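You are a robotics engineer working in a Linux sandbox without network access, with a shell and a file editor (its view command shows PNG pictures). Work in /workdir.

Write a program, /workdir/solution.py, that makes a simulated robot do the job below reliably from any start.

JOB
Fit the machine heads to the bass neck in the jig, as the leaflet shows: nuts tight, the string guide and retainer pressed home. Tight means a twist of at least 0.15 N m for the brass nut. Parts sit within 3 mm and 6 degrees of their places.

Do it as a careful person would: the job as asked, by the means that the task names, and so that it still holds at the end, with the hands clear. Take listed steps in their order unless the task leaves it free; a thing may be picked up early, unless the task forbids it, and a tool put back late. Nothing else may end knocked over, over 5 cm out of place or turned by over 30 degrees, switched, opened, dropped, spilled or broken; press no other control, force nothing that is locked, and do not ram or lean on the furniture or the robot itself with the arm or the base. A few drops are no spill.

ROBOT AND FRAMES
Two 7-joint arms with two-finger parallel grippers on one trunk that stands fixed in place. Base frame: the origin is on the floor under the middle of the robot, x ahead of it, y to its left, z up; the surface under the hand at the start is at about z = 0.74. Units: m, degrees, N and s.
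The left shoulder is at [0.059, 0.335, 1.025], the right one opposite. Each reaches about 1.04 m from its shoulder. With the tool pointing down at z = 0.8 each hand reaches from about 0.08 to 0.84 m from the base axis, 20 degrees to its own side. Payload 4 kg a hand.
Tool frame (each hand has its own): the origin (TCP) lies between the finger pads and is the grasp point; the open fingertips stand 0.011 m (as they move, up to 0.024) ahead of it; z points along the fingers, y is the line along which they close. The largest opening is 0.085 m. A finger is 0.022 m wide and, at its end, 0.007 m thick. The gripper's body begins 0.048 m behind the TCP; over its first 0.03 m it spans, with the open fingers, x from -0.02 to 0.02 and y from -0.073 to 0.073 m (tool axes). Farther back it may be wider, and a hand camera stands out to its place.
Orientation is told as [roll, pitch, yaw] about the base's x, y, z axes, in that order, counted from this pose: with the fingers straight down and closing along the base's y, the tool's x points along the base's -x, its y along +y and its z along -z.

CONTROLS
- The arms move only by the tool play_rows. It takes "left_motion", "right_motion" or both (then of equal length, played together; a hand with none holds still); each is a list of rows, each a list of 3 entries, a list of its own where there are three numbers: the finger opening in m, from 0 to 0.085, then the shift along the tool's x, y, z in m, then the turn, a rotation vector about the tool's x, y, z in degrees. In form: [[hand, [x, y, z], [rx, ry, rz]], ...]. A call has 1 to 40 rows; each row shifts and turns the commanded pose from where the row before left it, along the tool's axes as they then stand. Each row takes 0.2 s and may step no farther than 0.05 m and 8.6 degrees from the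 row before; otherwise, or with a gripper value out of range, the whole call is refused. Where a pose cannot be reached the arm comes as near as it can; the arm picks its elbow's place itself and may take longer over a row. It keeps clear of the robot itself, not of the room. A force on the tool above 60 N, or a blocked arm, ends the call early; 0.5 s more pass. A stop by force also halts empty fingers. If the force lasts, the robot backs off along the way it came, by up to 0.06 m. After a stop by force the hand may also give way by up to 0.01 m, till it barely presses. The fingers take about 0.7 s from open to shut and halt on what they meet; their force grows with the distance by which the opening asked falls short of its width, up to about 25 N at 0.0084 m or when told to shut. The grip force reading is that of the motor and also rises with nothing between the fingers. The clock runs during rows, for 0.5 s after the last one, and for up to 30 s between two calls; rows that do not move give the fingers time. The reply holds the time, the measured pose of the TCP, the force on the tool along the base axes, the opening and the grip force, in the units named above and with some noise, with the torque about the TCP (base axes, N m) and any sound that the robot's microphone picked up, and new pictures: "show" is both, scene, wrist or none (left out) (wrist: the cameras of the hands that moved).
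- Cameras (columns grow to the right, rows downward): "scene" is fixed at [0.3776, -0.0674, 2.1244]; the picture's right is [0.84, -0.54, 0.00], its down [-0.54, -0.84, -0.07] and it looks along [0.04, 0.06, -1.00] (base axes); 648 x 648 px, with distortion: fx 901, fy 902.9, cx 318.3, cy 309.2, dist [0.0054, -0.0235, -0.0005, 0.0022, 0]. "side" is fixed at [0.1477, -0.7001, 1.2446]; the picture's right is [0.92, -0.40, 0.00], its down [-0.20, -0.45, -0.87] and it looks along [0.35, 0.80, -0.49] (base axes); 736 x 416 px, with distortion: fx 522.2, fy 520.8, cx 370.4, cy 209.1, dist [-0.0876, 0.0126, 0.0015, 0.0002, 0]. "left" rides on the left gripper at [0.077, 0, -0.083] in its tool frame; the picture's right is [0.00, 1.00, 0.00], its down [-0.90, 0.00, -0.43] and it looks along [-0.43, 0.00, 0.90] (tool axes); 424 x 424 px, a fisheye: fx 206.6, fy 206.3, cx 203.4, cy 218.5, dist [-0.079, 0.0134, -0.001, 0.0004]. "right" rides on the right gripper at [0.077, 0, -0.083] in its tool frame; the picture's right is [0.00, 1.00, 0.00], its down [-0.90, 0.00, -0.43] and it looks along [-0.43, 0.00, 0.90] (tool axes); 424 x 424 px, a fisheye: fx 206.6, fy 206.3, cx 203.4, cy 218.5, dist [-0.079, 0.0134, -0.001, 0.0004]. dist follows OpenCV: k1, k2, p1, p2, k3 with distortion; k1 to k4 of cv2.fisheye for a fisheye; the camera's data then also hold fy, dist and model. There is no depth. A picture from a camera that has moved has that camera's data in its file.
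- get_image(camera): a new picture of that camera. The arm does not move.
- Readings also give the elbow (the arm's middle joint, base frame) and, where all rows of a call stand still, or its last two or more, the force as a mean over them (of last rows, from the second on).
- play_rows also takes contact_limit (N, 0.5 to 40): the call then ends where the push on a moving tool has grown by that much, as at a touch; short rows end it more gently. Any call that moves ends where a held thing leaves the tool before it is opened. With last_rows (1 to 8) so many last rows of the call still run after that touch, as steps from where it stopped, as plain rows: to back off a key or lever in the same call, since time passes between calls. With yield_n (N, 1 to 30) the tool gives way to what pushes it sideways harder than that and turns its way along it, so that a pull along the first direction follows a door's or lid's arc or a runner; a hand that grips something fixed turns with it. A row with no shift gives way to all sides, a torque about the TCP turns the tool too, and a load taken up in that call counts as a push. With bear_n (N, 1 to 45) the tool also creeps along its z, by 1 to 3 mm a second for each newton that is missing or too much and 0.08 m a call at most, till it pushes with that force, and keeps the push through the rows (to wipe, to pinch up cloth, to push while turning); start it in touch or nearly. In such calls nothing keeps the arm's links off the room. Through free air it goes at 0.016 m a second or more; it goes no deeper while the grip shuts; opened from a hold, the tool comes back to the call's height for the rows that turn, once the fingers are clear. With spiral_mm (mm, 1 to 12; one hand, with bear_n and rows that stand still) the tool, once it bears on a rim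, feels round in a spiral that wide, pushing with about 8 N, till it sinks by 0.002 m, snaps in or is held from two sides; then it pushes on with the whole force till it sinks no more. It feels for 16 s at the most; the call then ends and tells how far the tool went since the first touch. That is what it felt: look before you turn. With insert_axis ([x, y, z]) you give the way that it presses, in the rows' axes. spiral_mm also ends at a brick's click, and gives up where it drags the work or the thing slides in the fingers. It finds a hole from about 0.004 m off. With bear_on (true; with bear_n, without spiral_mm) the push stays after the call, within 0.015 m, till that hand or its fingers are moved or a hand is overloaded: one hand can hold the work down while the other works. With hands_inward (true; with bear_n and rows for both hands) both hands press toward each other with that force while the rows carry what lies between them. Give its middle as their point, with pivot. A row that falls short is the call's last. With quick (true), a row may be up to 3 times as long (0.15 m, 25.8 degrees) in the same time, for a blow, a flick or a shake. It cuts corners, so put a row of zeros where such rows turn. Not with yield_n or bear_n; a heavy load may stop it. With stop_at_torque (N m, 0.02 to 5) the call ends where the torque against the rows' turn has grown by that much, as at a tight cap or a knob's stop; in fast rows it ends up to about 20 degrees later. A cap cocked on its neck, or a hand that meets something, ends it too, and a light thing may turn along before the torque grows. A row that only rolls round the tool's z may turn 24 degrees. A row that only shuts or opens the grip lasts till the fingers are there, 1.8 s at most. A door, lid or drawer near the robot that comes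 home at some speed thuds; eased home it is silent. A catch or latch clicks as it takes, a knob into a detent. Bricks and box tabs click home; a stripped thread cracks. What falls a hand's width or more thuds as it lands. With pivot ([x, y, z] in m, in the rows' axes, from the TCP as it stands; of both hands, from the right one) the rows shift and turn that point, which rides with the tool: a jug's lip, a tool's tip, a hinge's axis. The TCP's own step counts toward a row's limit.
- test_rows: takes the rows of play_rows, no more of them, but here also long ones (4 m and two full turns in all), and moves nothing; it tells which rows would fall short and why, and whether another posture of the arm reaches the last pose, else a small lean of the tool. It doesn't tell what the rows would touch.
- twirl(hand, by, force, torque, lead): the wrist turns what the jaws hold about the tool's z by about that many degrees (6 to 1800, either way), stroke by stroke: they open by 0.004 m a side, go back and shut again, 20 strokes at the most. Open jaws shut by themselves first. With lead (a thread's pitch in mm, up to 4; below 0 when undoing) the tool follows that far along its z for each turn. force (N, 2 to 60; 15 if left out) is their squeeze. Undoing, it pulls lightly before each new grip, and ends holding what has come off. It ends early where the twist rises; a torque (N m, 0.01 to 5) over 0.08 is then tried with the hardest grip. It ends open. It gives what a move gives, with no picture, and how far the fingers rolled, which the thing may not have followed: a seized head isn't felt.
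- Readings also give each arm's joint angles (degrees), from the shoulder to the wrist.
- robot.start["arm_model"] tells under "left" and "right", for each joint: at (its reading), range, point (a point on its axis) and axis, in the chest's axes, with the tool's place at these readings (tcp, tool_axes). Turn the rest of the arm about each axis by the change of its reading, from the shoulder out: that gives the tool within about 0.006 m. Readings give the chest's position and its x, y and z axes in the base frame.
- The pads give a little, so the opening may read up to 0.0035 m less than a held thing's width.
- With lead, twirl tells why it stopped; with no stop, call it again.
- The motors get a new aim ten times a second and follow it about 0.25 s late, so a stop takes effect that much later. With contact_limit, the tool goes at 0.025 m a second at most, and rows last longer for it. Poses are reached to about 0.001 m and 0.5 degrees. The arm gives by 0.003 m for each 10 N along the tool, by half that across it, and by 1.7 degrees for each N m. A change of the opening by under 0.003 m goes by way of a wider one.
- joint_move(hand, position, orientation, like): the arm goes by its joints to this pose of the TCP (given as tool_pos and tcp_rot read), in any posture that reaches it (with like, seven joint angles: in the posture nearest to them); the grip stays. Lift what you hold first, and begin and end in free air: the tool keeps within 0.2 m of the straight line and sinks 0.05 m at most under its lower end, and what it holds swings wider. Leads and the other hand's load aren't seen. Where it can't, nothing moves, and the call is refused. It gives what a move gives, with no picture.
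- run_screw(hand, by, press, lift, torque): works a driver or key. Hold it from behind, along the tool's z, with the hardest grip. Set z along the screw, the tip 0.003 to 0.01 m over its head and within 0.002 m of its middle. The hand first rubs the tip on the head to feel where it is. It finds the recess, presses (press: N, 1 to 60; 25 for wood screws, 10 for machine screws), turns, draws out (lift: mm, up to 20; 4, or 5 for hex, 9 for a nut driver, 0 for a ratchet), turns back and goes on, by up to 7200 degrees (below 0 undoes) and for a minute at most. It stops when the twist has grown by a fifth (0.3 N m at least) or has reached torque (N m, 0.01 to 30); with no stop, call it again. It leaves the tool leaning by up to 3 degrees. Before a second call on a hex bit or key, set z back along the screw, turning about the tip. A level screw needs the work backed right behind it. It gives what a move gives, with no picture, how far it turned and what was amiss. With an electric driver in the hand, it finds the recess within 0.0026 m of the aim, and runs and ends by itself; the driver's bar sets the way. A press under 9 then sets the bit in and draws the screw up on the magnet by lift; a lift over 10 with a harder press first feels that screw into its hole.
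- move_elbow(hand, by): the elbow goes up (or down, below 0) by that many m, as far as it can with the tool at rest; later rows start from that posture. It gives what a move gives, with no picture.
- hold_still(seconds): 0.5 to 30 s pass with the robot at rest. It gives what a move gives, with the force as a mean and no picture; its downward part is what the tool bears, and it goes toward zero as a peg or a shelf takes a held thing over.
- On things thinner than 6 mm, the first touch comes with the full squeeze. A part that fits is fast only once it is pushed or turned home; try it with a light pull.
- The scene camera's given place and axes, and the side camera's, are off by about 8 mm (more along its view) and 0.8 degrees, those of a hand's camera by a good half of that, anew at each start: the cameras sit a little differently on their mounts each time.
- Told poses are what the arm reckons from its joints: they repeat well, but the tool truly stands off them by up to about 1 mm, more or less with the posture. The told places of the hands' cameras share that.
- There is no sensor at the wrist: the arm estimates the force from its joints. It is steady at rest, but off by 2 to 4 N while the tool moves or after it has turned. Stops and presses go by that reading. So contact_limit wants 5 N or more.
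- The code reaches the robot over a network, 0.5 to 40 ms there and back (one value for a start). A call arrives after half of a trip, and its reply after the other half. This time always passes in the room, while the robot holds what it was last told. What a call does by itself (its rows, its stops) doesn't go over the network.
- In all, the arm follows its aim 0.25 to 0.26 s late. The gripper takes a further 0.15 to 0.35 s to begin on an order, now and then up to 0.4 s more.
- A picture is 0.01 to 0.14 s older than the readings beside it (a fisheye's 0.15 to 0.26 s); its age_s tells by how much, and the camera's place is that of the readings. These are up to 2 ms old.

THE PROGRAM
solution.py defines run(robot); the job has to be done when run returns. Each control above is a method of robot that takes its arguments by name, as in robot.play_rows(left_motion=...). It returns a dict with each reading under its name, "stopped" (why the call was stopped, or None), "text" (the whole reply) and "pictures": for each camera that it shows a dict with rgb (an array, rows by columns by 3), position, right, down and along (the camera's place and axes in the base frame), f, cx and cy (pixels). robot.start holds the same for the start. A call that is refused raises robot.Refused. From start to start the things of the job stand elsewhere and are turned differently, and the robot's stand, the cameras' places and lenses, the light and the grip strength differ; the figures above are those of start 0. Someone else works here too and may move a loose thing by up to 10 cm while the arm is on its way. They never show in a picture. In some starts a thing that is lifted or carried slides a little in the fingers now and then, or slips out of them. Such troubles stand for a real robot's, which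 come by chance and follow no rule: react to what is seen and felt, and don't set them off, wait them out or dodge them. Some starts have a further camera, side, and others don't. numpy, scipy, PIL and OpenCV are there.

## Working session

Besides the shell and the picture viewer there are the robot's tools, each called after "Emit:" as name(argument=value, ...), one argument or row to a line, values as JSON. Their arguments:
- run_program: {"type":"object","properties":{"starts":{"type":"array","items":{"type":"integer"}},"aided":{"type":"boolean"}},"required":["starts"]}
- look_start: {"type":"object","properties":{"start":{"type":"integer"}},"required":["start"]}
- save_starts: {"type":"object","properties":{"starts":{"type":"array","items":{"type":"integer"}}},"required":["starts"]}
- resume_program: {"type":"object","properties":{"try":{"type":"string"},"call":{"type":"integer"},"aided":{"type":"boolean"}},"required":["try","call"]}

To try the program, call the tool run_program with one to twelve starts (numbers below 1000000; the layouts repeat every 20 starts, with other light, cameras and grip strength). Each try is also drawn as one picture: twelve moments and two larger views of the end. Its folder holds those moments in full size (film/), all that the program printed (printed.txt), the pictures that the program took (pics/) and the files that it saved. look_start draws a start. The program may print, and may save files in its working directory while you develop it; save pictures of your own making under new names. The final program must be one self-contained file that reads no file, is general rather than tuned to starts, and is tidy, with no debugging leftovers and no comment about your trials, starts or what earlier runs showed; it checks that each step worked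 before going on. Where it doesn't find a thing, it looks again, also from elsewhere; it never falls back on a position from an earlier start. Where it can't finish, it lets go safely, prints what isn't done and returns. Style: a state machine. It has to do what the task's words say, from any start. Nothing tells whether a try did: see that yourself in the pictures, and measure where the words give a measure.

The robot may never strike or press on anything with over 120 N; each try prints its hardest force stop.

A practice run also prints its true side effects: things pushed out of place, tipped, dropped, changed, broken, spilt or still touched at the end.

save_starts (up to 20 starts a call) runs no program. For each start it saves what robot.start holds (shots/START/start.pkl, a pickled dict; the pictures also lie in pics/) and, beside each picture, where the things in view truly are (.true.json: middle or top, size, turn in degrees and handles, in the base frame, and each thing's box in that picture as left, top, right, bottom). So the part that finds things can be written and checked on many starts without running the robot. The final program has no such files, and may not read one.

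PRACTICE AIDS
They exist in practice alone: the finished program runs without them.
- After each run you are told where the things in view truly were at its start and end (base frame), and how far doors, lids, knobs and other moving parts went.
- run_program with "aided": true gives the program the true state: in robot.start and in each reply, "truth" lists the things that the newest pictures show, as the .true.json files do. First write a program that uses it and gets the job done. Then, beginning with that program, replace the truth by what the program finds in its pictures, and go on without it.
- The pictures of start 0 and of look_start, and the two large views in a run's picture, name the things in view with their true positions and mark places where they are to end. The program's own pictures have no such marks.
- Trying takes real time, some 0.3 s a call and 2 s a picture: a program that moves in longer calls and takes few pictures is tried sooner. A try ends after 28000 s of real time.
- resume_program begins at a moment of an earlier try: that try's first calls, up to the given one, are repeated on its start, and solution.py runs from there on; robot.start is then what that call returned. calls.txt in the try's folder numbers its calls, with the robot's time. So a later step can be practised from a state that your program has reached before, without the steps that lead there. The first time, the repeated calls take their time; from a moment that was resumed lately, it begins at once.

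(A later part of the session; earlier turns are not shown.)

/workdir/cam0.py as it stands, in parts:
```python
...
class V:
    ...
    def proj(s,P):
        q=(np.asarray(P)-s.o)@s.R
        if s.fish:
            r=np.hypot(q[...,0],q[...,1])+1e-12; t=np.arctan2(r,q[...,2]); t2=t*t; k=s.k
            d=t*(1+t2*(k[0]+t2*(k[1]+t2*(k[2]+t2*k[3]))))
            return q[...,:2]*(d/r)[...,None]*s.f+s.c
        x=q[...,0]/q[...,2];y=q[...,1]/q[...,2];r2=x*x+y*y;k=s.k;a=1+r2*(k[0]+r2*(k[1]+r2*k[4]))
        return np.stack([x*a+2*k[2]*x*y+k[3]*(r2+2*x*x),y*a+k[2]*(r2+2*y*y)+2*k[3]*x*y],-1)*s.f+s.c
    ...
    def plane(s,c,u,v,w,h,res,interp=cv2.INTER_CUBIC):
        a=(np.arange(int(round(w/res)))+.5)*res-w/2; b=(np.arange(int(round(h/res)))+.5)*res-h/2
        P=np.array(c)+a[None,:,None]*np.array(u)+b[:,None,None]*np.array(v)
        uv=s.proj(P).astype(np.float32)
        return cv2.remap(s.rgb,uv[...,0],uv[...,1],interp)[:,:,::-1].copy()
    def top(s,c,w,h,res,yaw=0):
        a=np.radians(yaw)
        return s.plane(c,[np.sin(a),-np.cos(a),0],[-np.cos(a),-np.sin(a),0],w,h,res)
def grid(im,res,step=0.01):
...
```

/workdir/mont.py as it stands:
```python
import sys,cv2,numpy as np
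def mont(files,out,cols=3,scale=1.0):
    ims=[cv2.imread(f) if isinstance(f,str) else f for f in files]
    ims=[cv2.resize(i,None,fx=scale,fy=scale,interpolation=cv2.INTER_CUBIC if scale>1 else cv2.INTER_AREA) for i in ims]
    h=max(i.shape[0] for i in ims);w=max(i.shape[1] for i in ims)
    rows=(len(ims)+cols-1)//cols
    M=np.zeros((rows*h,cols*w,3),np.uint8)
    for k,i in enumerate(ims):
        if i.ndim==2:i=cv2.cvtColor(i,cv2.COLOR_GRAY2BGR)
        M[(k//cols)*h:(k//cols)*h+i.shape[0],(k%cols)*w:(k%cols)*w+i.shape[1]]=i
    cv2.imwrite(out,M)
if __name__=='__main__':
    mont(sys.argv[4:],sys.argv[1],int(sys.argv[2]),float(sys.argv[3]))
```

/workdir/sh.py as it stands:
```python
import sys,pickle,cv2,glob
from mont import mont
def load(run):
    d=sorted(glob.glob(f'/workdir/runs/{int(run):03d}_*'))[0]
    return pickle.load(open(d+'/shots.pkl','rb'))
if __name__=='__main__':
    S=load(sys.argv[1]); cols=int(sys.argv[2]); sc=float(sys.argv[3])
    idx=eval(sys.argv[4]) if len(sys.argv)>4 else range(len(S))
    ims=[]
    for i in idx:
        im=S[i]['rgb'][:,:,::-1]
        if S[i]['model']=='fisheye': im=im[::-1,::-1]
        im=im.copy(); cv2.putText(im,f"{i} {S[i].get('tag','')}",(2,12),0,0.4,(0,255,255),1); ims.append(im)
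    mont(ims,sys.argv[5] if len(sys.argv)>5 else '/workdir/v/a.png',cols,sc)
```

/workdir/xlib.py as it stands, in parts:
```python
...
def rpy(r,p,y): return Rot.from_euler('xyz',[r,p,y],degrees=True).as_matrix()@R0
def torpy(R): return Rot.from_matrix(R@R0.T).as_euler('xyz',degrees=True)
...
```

View /workdir/v/a.png

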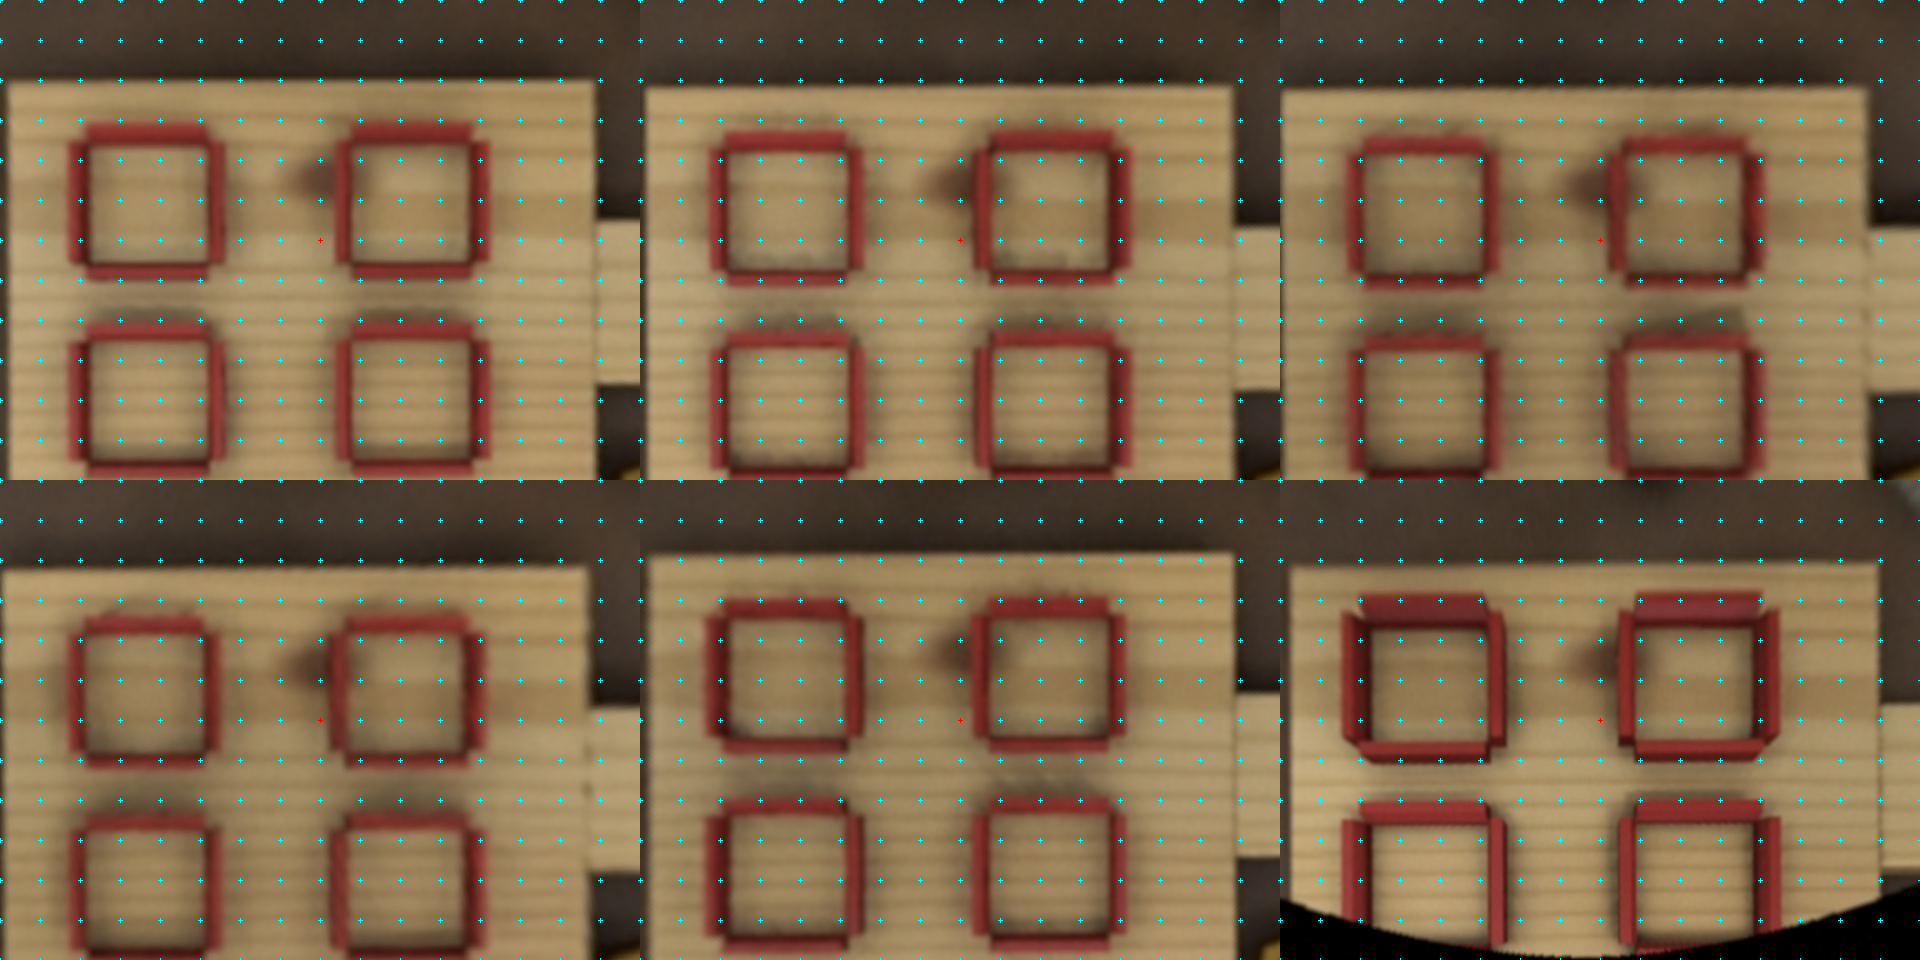

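```bash
cd /workdir; cat > ba0.py <<'E'
from cam0 import *
from scipy.optimize import least_squares
S=load(3)+load(2)
for cam in('left','right'):
    Vs=[V(p) for p in S if p['cam']==cam]
    for v in Vs:
        p,R=v.p[cam+'_pose']; print(cam,p,torpy(R).round(0),(R.T@(v.o-p)*1000).round(1),((v.o-p-R@[0.077,0,-0.083])*1000).round(1),Rot.from_matrix(R.T@v.R).as_euler('xyz',degrees=True).round(2))
for s in range(20):
    d=pickle.load(open(f'shots/{s}/start.pkl','rb'))
    o=[]
    for cam in('left','right'):
        v=V(d['pictures'][cam]);p=np.array(d[cam+'_tool_pos']);R=rpy(*d[cam+'_tcp_rot'])
        o+=[(R.T@(v.o-p)*1000).round(1),Rot.from_matrix(R.T@v.R).as_euler('xyz',degrees=True).round(2),v.f,v.c]
    print(s,*o)
E
python3 ba0.py
```

```text
left [0.5444 0.1254 0.8257] [0. 0. 0.] [ 77.3  -1.  -82.3] [-0.3 -1.  -0.7] [-25.49  -0.06  90.02]
left [0.5324 0.0974 0.8248] [ -0.   0. -45.] [ 76.2  -1.1 -82. ] [-0.3 -1.3 -1. ] [-25.56  -0.01  89.98]
left [0.5098 0.0886 0.8568] [  0.   0. -79.] [ 76.   -0.8 -82.3] [-0.6 -1.1 -0.7] [-25.6    0.01  89.94]
left [0.509  0.0891 0.8603] [  0.   0. -79.] [ 76.   -0.8 -82. ] [-0.7 -1.1 -1. ] [-25.59   0.01  90.04]
left [0.5076 0.0908 0.8602] [  0.   0. -80.] [ 75.8  -1.  -82.1] [-0.8 -1.3 -0.9] [-25.56   0.    90.03]
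left [0.5325 0.1528 0.8242] [ 0.  0. 45.] [ 78.1  -0.6 -82. ] [-0.4 -1.2 -1. ] [-25.41  -0.03  90.01]
left [0.5572 0.1254 0.8098] [ -0. -35.   0.] [ 77.5  -1.2 -82.6] [-0.2 -1.2 -0.6] [-25.48  -0.02  89.96]
left [0.3865 0.0898 0.8328] [0. 0. 0.] [ 77.3  -0.8 -82.5] [-0.3 -0.8 -0.5] [-25.46  -0.08  90.  ]
left [0.343  0.0464 0.8338] [ -0.   0. -90.] [ 75.9  -0.5 -82.3] [-0.5 -1.1 -0.7] [-25.53   0.04  89.98]
left [0.3745 0.1204 0.833 ] [-0. -0. 45.] [ 77.9  -0.3 -82.6] [-0.5 -0.8 -0.4] [-25.38  -0.09  89.94]
left [ 0.3448 -0.0467  0.8284] [ -0. -35. -90.] [ 76.2  -0.6 -82.2] [-0.6 -1.1 -0.2] [-25.52   0.02  89.99]
left [0.421  0.0297 0.8288] [  0. -35.  -0.] [ 78.   -1.  -82.7] [-0.6 -1.  -0.8] [-25.48  -0.05  89.95]
left [0.3645 0.3316 0.8375] [-0.  0. 21.] [ 77.7  -1.2 -82.3] [-0.2 -1.4 -0.7] [-25.41  -0.06  89.96]
left [0.3418 0.2807 0.8375] [  0.   0. -69.] [ 75.9  -1.  -82.2] [-0.6 -1.4 -0.8] [-25.52  -0.03  90.02]
left [0.3184 0.289  0.8601] [   0.    0. -107.] [ 75.6  -0.4 -82. ] [-0.8 -1.2 -1. ] [-25.59   0.03  90.02]
left [0.3346 0.2955 0.8595] [ 10. -21. -75.] [ 76.5  -0.8 -82.1] [-0.5 -1.  -0.8] [-25.6   -0.01  89.94]
left [0.6124 0.0083 0.811 ] [  0. -20. -49.] [ 76.5  -1.1 -81.9] [-0.3 -1.3 -0.9] [-25.56  -0.07  89.99]
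right [ 0.4236 -0.0278  0.8592] [  1. -44.  86.] [ 77.6  -1.4 -82.7] [ 1.4 -0.3 -0.6] [-25.36  -0.03  90.02]
right [ 0.4703 -0.0671  0.8024] [-0.  0.  0.] [ 75.2  -0.2 -82.3] [ 1.8 -0.2 -0.7] [-25.47  -0.1   90.  ]
right [ 0.5404 -0.3061  0.8043] [ -0. -45.   0.] [ 76.5  -0.2 -81.5] [ 1.4 -0.2 -0.7] [-25.51  -0.03  89.92]
right [ 0.6056 -0.1344  0.8054] [ -0. -45.  90.] [ 77.6  -1.3 -83.1] [ 1.3 -0.5 -0.3] [-25.36  -0.03  90.01]
right [0.6242 0.0756 0.8027] [ -0. -35.  41.] [ 76.6  -1.  -82.1] [ 1.3 -0.2 -0.5] [-25.42  -0.07  89.96]
right [0.7216 0.0745 1.0213] [  0. -22.  -0.] [ 75.6  -0.3 -81.8] [ 1.7 -0.3 -0.6] [-25.51  -0.08  89.93]
right [0.7053 0.0996 0.9439] [  0. -25.   1.] [ 76.1  -0.2 -81.6] [ 1.4 -0.2 -0.8] [-25.5   -0.13  89.99]
right [0.6548 0.1004 0.8722] [ -0. -25.  -0.] [ 75.8  -0.6 -81.8] [ 1.6 -0.6 -0.6] [-25.48  -0.03  89.95]
right [ 0.7586 -0.0303  1.0161] [  0. -25.  -0.] [ 75.9  -0.4 -81.9] [ 1.5 -0.4 -0.6] [-25.51  -0.06  89.94]
right [ 0.7054 -0.0307  0.9423] [ -0. -25.   0.] [ 76.   -0.3 -81.7] [ 1.5 -0.3 -0.7] [-25.45  -0.04  89.98]
right [ 0.6548 -0.0305  0.8733] [ -0. -25.  -0.] [ 75.9   0.1 -81.9] [ 1.5  0.1 -0.5] [-25.48  -0.05  89.95]
right [ 0.7614 -0.1583  1.016 ] [ -0. -25.   0.] [ 75.7  -0.8 -81.8] [ 1.6 -0.8 -0.5] [-25.51  -0.04  90.  ]
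right [ 0.7046 -0.1603  0.9434] [  0. -25.   0.] [ 75.7  -0.4 -82.2] [ 1.5 -0.4 -0.2] [-25.44  -0.08  89.96]
right [ 0.6553 -0.1595  0.872 ] [  0. -25.  -0.] [ 76.2  -0.2 -82. ] [ 1.2 -0.2 -0.6] [-25.49  -0.14  89.99]
0 [ 77.1  -1.2 -82.3] [-25.49  -0.05  90.01] [206.6 206.3] [203.4 218.5] [ 75.5  -0.2 -82.4] [-25.48  -0.11  90.02] [206.6 206.3] [203.4 218.5]
1 [ 74.8  -0.6 -79.5] [-25.49   0.05  89.93] [206.6 206.3] [203.4 218.5] [ 76.4   1.2 -82.2] [-25.46   0.    89.91] [206.6 206.3] [203.4 218.5]
2 [ 76.5  -1.1 -82.3] [-25.51   0.07  89.98] [206.6 206.3] [203.4 218.5] [ 75.7   0.5 -82.5] [-25.45   0.08  89.96] [206.6 206.3] [203.4 218.5]
3 [ 76.2   0.8 -82.5] [-25.42   0.11  90.07] [206.6 206.3] [203.4 218.5] [ 78.    0.7 -82.3] [-25.5    0.12  89.99] [206.6 206.3] [203.4 218.5]
4 [ 76.2   0.  -82.4] [-25.5   -0.13  89.94] [206.6 206.3] [203.4 218.5] [ 77.1   0.7 -82.4] [-25.45  -0.14  89.98] [206.6 206.3] [203.4 218.5]
5 [ 77.9  -0.1 -82. ] [-25.38  -0.    90.01] [206.6 206.3] [203.4 218.5] [ 76.4  -1.3 -82.5] [-25.43   0.05  90.04] [206.6 206.3] [203.4 218.5]
6 [ 76.    0.1 -82.3] [-25.49  -0.06  90.08] [206.6 206.3] [203.4 218.5] [ 77.3   0.9 -82.6] [-25.49   0.01  90.01] [206.6 206.3] [203.4 218.5]
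7 [ 77.9   0.8 -82.1] [-25.46  -0.04  90.01] [206.6 206.3] [203.4 218.5] [ 77.6  -1.  -82.2] [-25.45   0.05  90.03] [206.6 206.3] [203.4 218.5]
8 [ 77.5  -0.9 -82.1] [-25.53   0.03  89.97] [206.6 206.3] [203.4 218.5] [ 75.5  -0.4 -82.1] [-25.59   0.07  89.92] [206.6 206.3] [203.4 218.5]
9 [ 76.5  -0.6 -82.4] [-25.49   0.03  89.96] [206.6 206.3] [203.4 218.5] [ 76.1   0.6 -82.8] [-25.5    0.03  89.94] [206.6 206.3] [203.4 218.5]
10 [ 75.9   0.4 -82.4] [-25.42  -0.02  89.99] [206.6 206.3] [203.4 218.5] [ 77.5   1.3 -82.1] [-25.38  -0.05  90.08] [206.6 206.3] [203.4 218.5]
11 [ 77.7   0.1 -82.5] [-25.46   0.02  90.09] [206.6 206.3] [203.4 218.5] [ 77.   -1.  -82.2] [-25.46  -0.    90.08] [206.6 206.3] [203.4 218.5]
12 [ 76.5  -1.  -82.3] [-25.49   0.08  90.02] [206.6 206.3] [203.4 218.5] [ 76.1   0.9 -82.5] [-25.5    0.06  90.05] [206.6 206.3] [203.4 218.5]
13 [ 77.4   0.4 -82.5] [-25.59  -0.07  90.07] [206.6 206.3] [203.4 218.5] [ 77.2  -1.  -82.4] [-25.55  -0.05  90.05] [206.6 206.3] [203.4 218.5]
14 [ 76.5  -0.5 -82.3] [-25.5    0.03  90.02] [206.6 206.3] [203.4 218.5] [ 76.2   0.7 -82.4] [-25.54  -0.02  90.09] [206.6 206.3] [203.4 218.5]
15 [ 78.   -0.4 -82.3] [-25.48   0.06  89.9 ] [206.6 206.3] [203.4 218.5] [ 76.5  -1.1 -82.3] [-25.45   0.08  89.93] [206.6 206.3] [203.4 218.5]
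16 [ 77.7   0.4 -82.7] [-25.43   0.01  90.14] [206.6 206.3] [203.4 218.5] [ 76.6  -0.9 -82.6] [-25.4    0.02  90.11] [206.6 206.3] [203.4 218.5]
17 [ 77.4   0.2 -82.8] [-25.46   0.04  90.05] [206.6 206.3] [203.4 218.5] [ 77.   -0.9 -82.7] [-25.51   0.02  89.99] [206.6 206.3] [203.4 218.5]
18 [ 76.3   0.8 -82.5] [-25.44  -0.06  90.02] [206.6 206.3] [203.4 218.5] [ 77.6   0.4 -82.5] [-25.43   0.01  90.06] [206.6 206.3] [203.4 218.5]
19 [ 77.   -1.  -82.3] [-25.53  -0.03  89.89] [206.6 206.3] [203.4 218.5] [ 75.6   0.  -82.5] [-25.52   0.02  89.94] [206.6 206.3] [203.4 218.5]
```

```bash
cd /workdir; cat >> cam0.py <<'E'
from scipy.optimize import least_squares
from scipy import ndimage as ndi
MR=Rot.from_euler('xyz',[-25.5,0,90],degrees=True).as_matrix(); MP=np.array([0.077,0,-0.083])
def mount(v,m,d=None):
    p,R=v.p[v.p['cam']+'_pose']
    if d is not None: p=p+d[:3]*1e-3; R=Rot.from_rotvec(np.radians(d[3:6])).as_matrix()@R
    v.o=p+R@(MP+np.array(m[:3])*1e-3); v.R=R@MR@Rot.from_rotvec(np.radians(m[3:6])).as_matrix()
def snap(v,img,P,T,N,reach,sign=1):
    u=v.proj(P); t=v.proj(P+T*1e-4)-u; t/=np.linalg.norm(t,axis=1)[:,None]; n=np.stack([t[:,1],-t[:,0]],1)
    n*=np.sign(((v.proj(P+N*1e-4)-u)*n).sum(1))[:,None]
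    s=np.arange(-reach-1,reach+1.01,0.25)
    q=(u[:,None]+s[None,:,None]*n[:,None]).astype(np.float32)
    pr=ndi.map_coordinates(img,[q[...,1],q[...,0]],order=3,mode='nearest')
    g=ndi.gaussian_filter1d(pr,2.5,axis=1,order=1)*4*np.reshape(sign,(-1,1))
    g=g[:,4:-4]; s=s[4:-4]
    k=np.clip(np.argmax(g*(1-0.3*(s/reach)**2),1),1,len(s)-2); i=np.arange(len(u))
    a,b,c=g[i,k-1],g[i,k],g[i,k+1]; off=s[k]+0.25*np.clip((a-c)/(2*(a-2*b+c)-1e-9),-1,1)
    return u+n*off[:,None],n,b
def circ(c,r,n=32):
    a=np.arange(n)*2*np.pi/n; N=np.stack([np.cos(a),np.sin(a),0*a],1); return np.array(c)+r*N,np.stack([-N[:,1],N[:,0],0*a],1),N
def seg(a,b,N,n=10,m=0.1):
    a=np.array(a,float);b=np.array(b,float);t=np.linspace(m,1-m,n)[:,None]
    return a+(b-a)*t,np.tile((b-a)/np.linalg.norm(b-a),(n,1)),np.tile(np.array(N,float),(n,1))
def rz(a): return Rot.from_euler('z',a,degrees=True).as_matrix()
def free(v,u):
    return (np.hypot(*(u-v.c).T)<200)&((u[:,1]<250)|((abs(u[:,0]-203)<60)&(u[:,1]<335)))
E
cat > ba1.py <<'E'
from cam0 import *
S=load(3)
Vs=[V(p) for p in S[:12]]
names='nx ny na nz ha hb hr sx sr jx jy ja jl jw jz'.split()
g0=np.array([342,110,2,779,33,25,7.5,72,2.2,487,124,0,73,52,752.])
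def model(g):
    d=dict(zip(names,g)); out=[]
    Rn=rz(d['na']); c=np.array([d['nx'],d['ny'],d['nz']])
    for a in(-1,1):
        for b in(-1,1):
            out.append((*circ(c+Rn@[b*d['hb'],a*d['ha'],0],d['hr']),1,0))
    out.append((*circ(c+Rn@[0,-d['sx'],0],d['sr'],12),1,0))
    Rj=rz(d['ja']); c=np.array([d['jx'],d['jy'],d['jz']]); w,l=d['jw'],d['jl']
    for a,b,N in(([w,-l],[w,l],[1,0]),([-w,-l],[-w,l],[-1,0]),([-w,l],[w,l],[0,1]),([22,-l],[w,-l],[0,-1]),([-22,-l],[-w+12,-l],[0,-1])):
        out.append((*seg(c+Rj@[*a,0],c+Rj@[*b,0],Rj@[*N,0],20),-1,1))
    P=np.concatenate([o[0] for o in out])*1e-3;T=np.concatenate([o[1] for o in out]);N=np.concatenate([o[2] for o in out])
    return P,T,N,np.concatenate([[o[3]]*len(o[0]) for o in out]),np.concatenate([[o[4]]*len(o[0]) for o in out])
ng=len(g0)
x=np.r_[g0,np.zeros(6+6*len(Vs))]
if __name__=='__main__':
  for it,reach in enumerate((9,7,5,3,2,2,2)):
    P,T,N,sg,sil=model(x[:ng]); obs=[]
    for i,v in enumerate(Vs):
        mount(v,x[ng:ng+6],x[ng+6+6*i:][:6])
        e,n,b=snap(v,v.rgb.astype(float).mean(2),P,T,N,reach,sg)
        ok=free(v,e)&(b>6)&((sil==0)|(((P-v.o)*N).sum(1)>0))&(np.linalg.norm(P-v.o,axis=1)<0.22); obs.append((e,n,ok))
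    def res(x):
        P=model(x[:ng])[0]; r=[]
        for i,v in enumerate(Vs):
            mount(v,x[ng:ng+6],x[ng+6+6*i:][:6]); e,n,ok=obs[i]
            q=((v.proj(P[ok])-e[ok])*n[ok]).sum(1); c=reach*0.2; r.append(np.sign(q)*c*np.sqrt(np.log1p((q/c)**2))/0.4)
        return np.concatenate(r+[(x[ng+6:].reshape(-1,6)/[.3,.3,.3,.05,.05,.05]).ravel(),x[ng:ng+6]/[4,4,4,.5,.5,.5]])
    r=least_squares(res,x); x=r.x
    print(it,len(r.fun),np.std(r.fun)*0.4,dict(zip(names,x[:ng].round(2).tolist())),x[ng:ng+6])
  print(x[ng+6:].reshape(-1,6).round(2)); print(np.sqrt(np.diag(np.linalg.inv(r.jac.T@r.jac)))[:ng+6].round(2))
  np.save('v/ba1.npy',x)
  ims=[]
  for i in (0,1,6,7,9,11):
    v=Vs[i]; im=cv2.resize(v.rgb[:,:,::-1],None,fx=1.5,fy=1.5,interpolation=cv2.INTER_CUBIC)
    for u in v.proj(model(x[:ng])[0])[obs[i][2]]: cv2.circle(im,tuple(((u+.5)*1.5-.5).round().astype(int)),0,(0,255,0))
    ims.append(im[::-1,::-1])
  mont(ims,'v/a.png',3,1)
E
time python3 ba1.py
```

```text
0 796 0.6460778844957622 {'nx': 342.77, 'ny': 102.17, 'na': 1.94, 'nz': 777.49, 'ha': 31.69, 'hb': 23.55, 'hr': 4.8, 'sx': 71.17, 'sr': 2.05, 'jx': 485.12, 'jy': 127.53, 'ja': 0.05, 'jl': 72.71, 'jw': 55.12, 'jz': 750.41} [-0.2057  1.7174  3.8209 -0.155   0.0141  0.2158]
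1 1386 0.3102538617253526 {'nx': 343.4, 'ny': 99.75, 'na': 1.63, 'nz': 777.12, 'ha': 31.89, 'hb': 23.97, 'hr': 6.99, 'sx': 69.92, 'sr': 1.97, 'jx': 484.95, 'jy': 127.58, 'ja': 0.05, 'jl': 72.69, 'jw': 55.17, 'jz': 751.38} [-0.1189  2.7104  2.8624 -0.1652 -0.257   0.0985]
2 1399 0.15478349293382856 {'nx': 343.46, 'ny': 99.63, 'na': 1.64, 'nz': 777.31, 'ha': 31.94, 'hb': 23.94, 'hr': 7.39, 'sx': 69.82, 'sr': 2.22, 'jx': 484.97, 'jy': 127.63, 'ja': 0.07, 'jl': 72.72, 'jw': 55.18, 'jz': 751.51} [-0.2528  2.7409  2.6235 -0.1152 -0.247   0.0818]
3 1399 0.1508259536770784 {'nx': 343.45, 'ny': 99.63, 'na': 1.64, 'nz': 777.31, 'ha': 31.94, 'hb': 23.95, 'hr': 7.39, 'sx': 69.81, 'sr': 2.23, 'jx': 484.97, 'jy': 127.63, 'ja': 0.07, 'jl': 72.73, 'jw': 55.19, 'jz': 751.49} [-0.2629  2.7439  2.6197 -0.1096 -0.2469  0.081 ]
4 1399 0.1426994791080135 {'nx': 343.44, 'ny': 99.62, 'na': 1.65, 'nz': 777.32, 'ha': 31.94, 'hb': 23.96, 'hr': 7.38, 'sx': 69.81, 'sr': 2.24, 'jx': 484.97, 'jy': 127.64, 'ja': 0.08, 'jl': 72.74, 'jw': 55.2, 'jz': 751.47} [-0.2817  2.7511  2.609  -0.0998 -0.2471  0.0763]
5 1399 0.14265343980374243 {'nx': 343.44, 'ny': 99.62, 'na': 1.65, 'nz': 777.32, 'ha': 31.94, 'hb': 23.96, 'hr': 7.38, 'sx': 69.81, 'sr': 2.24, 'jx': 484.97, 'jy': 127.64, 'ja': 0.08, 'jl': 72.74, 'jw': 55.2, 'jz': 751.47} [-0.2817  2.7516  2.6089 -0.0998 -0.2472  0.0762]
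6 1399 0.14265261674906513 {'nx': 343.44, 'ny': 99.62, 'na': 1.65, 'nz': 777.32, 'ha': 31.94, 'hb': 23.96, 'hr': 7.38, 'sx': 69.81, 'sr': 2.24, 'jx': 484.97, 'jy': 127.64, 'ja': 0.08, 'jl': 72.74, 'jw': 55.2, 'jz': 751.47} [-0.2817  2.7517  2.6089 -0.0998 -0.2472  0.0762]
[[-0.01 -0.1   0.18 -0.    0.01  0.03]
 [ 0.24 -0.1  -0.1   0.02  0.01  0.04]
 [ 0.07 -0.13  0.25  0.    0.01  0.01]
 [-0.09  0.07  0.13  0.    0.01 -0.03]
 [-0.26  0.09  0.08  0.01  0.02 -0.02]
 [-0.22 -0.1  -0.07  0.01  0.    0.  ]
 [ 0.17  0.13 -0.13  0.03 -0.01 -0.02]
 [ 0.02  0.08 -0.14  0.   -0.01 -0.  ]
 [ 0.08 -0.06 -0.11 -0.02 -0.03 -0.01]
 [ 0.03  0.08  0.05  0.   -0.    0.04]
 [-0.06  0.1  -0.09 -0.    0.    0.  ]
 [ 0.04 -0.07 -0.04  0.01 -0.01 -0.03]]
[0.16 0.15 0.07 0.42 0.05 0.04 0.02 0.12 0.03 0.14 0.14 0.07 0.13 0.1  0.45 0.21 0.18 0.38 0.06 0.05 0.06]
real	0m8.932s
user	0m15.935s
sys	0m0.076s
```

View /workdir/v/a.png

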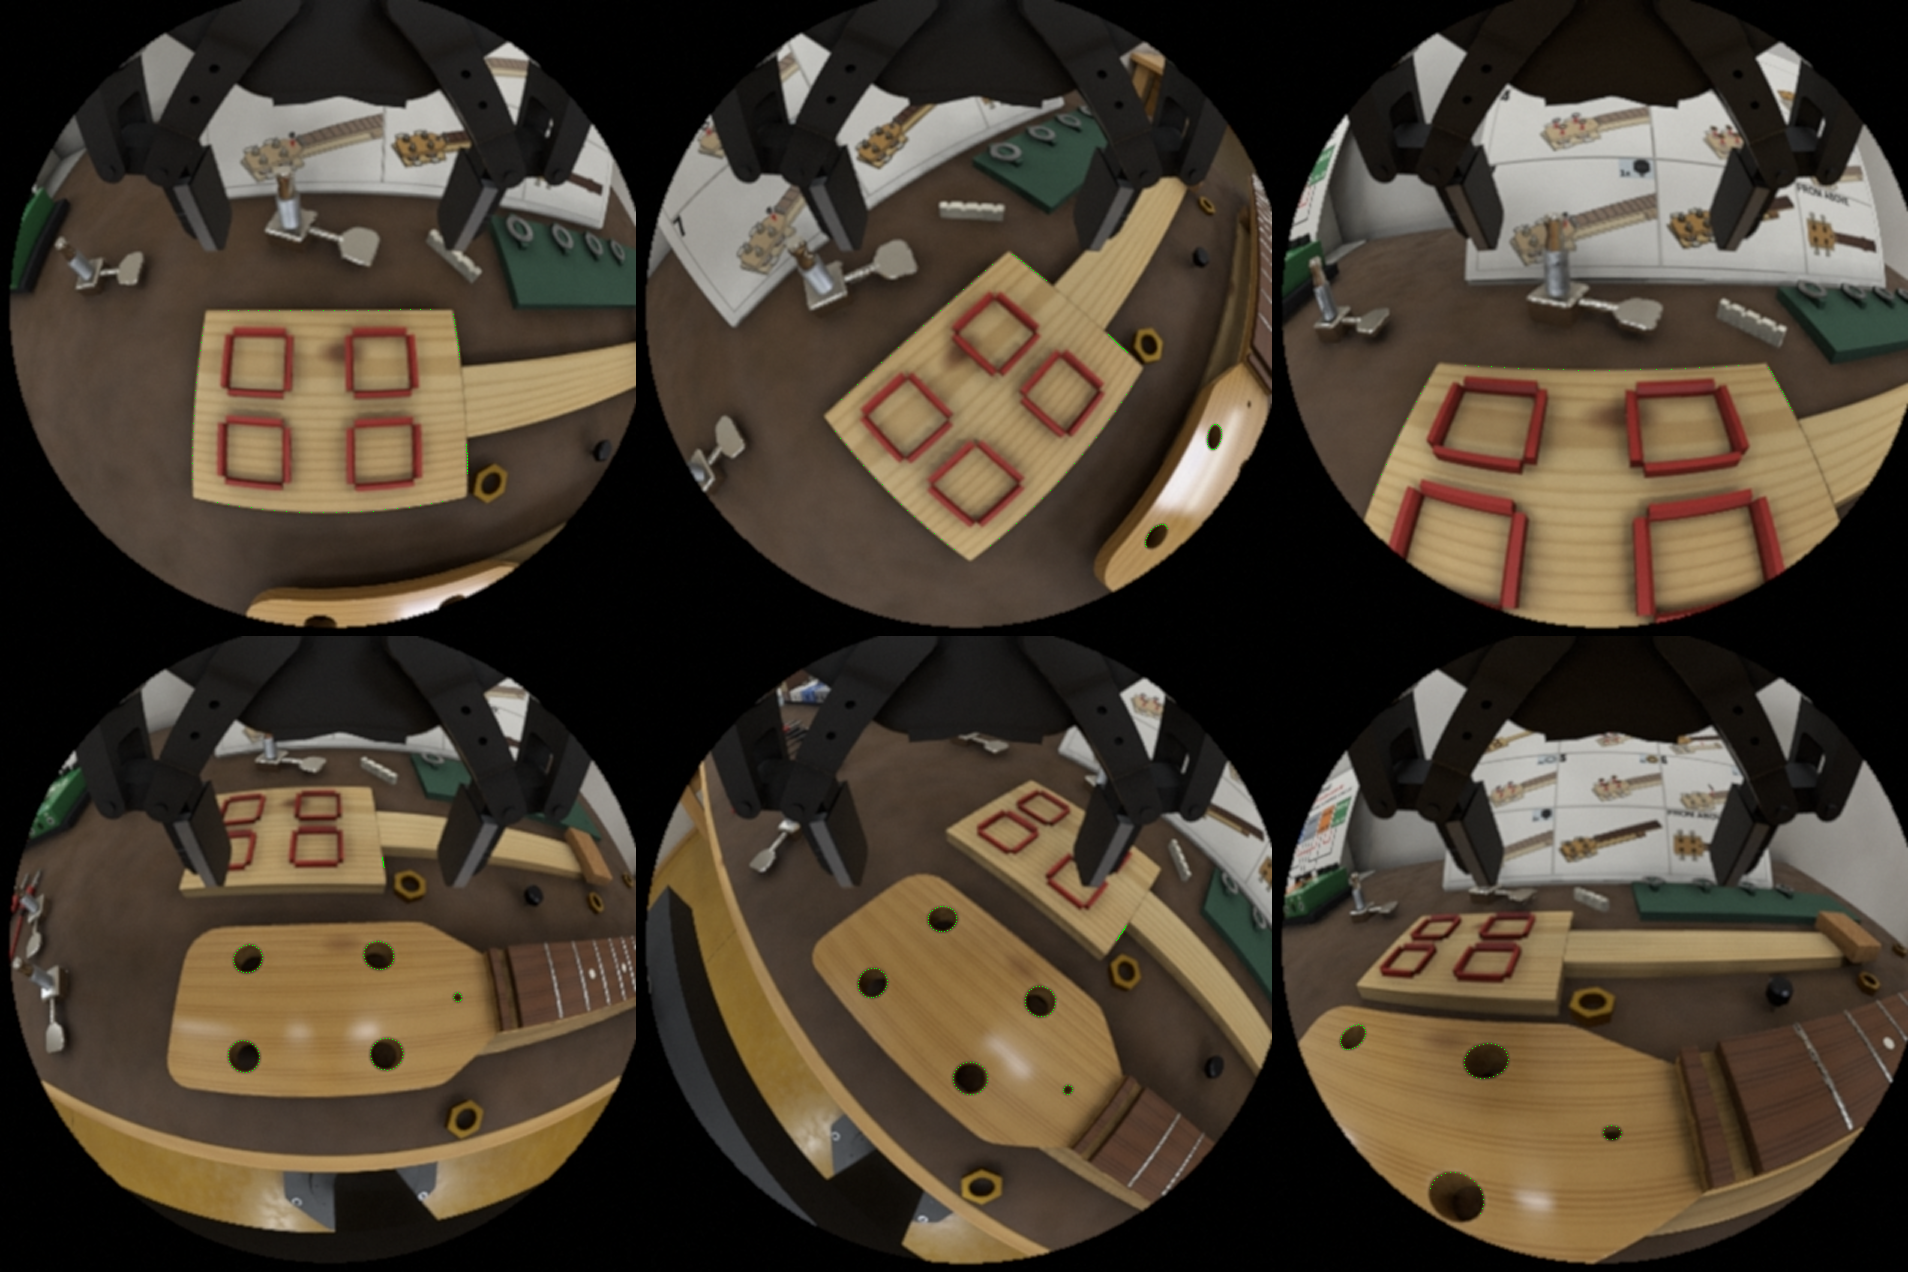

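```bash
cd /workdir; cat > m1.py <<'E'
from cam0 import *
S=load(3); x=np.load('v/ba1.npy'); ng=15
Vs=[V(p) for p in S[:17]]
for i,v in enumerate(Vs): mount(v,x[ng:ng+6],x[ng+6+6*i:][:6] if i<12 else None)
dz=-0.0006
c=np.array([343.44,99.62,0])*1e-3; Rn=rz(1.65)
ims=[]
r=0.0001
for i in (7,10,11):
  ims.append(grid(Vs[i].top(c+Rn@[0,-0.09,0.786+dz],0.064,0.06,r,1.65),r,0.005))
for i in (0,6,1):
  ims.append(grid(Vs[i].top([0.485+0.024,0.1276+0.0025+0.032,0.752+dz],0.064,0.06,r,0.08),r,0.005))
r=0.00014
for i in (12,13,15):
  ims.append(grid(Vs[i].top([0.328,0.317,0.754+dz],0.0896,0.07,r,-69),r,0.005))
mont(ims,'v/a.png',3,1)
ims=[]
r=0.00014
for i,c,yaw in ((6,[.595,.132],-21),(0,[.595,.132],-21),(15,[.408,.398],-63),(12,[.408,.398],-63)):
    c=np.r_[c,0.77+dz]+rz(yaw)@[0,0.0215,0]; v=Vs[i]; d=c-v.o; d[2]=0; d/=np.linalg.norm(d)
    ims.append(grid(v.plane(c,[d[1],-d[0],0],[0,0,-1],0.0896,0.09,r),r,0.005))
for i in (10,11):
    c=np.array([.426,-.067,.75+dz]); v=Vs[i]; d=c-v.o; d[2]=0; d/=np.linalg.norm(d); r=0.00007
    ims.append(grid(cv2.convertScaleAbs(v.plane(c,[d[1],-d[0],0],[0,0,-1],0.0448,0.045,r),alpha=2.5),r,0.005))
mont(ims,'v/b.png',3,1)
E
python3 m1.py
```

```text
(no output)
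```

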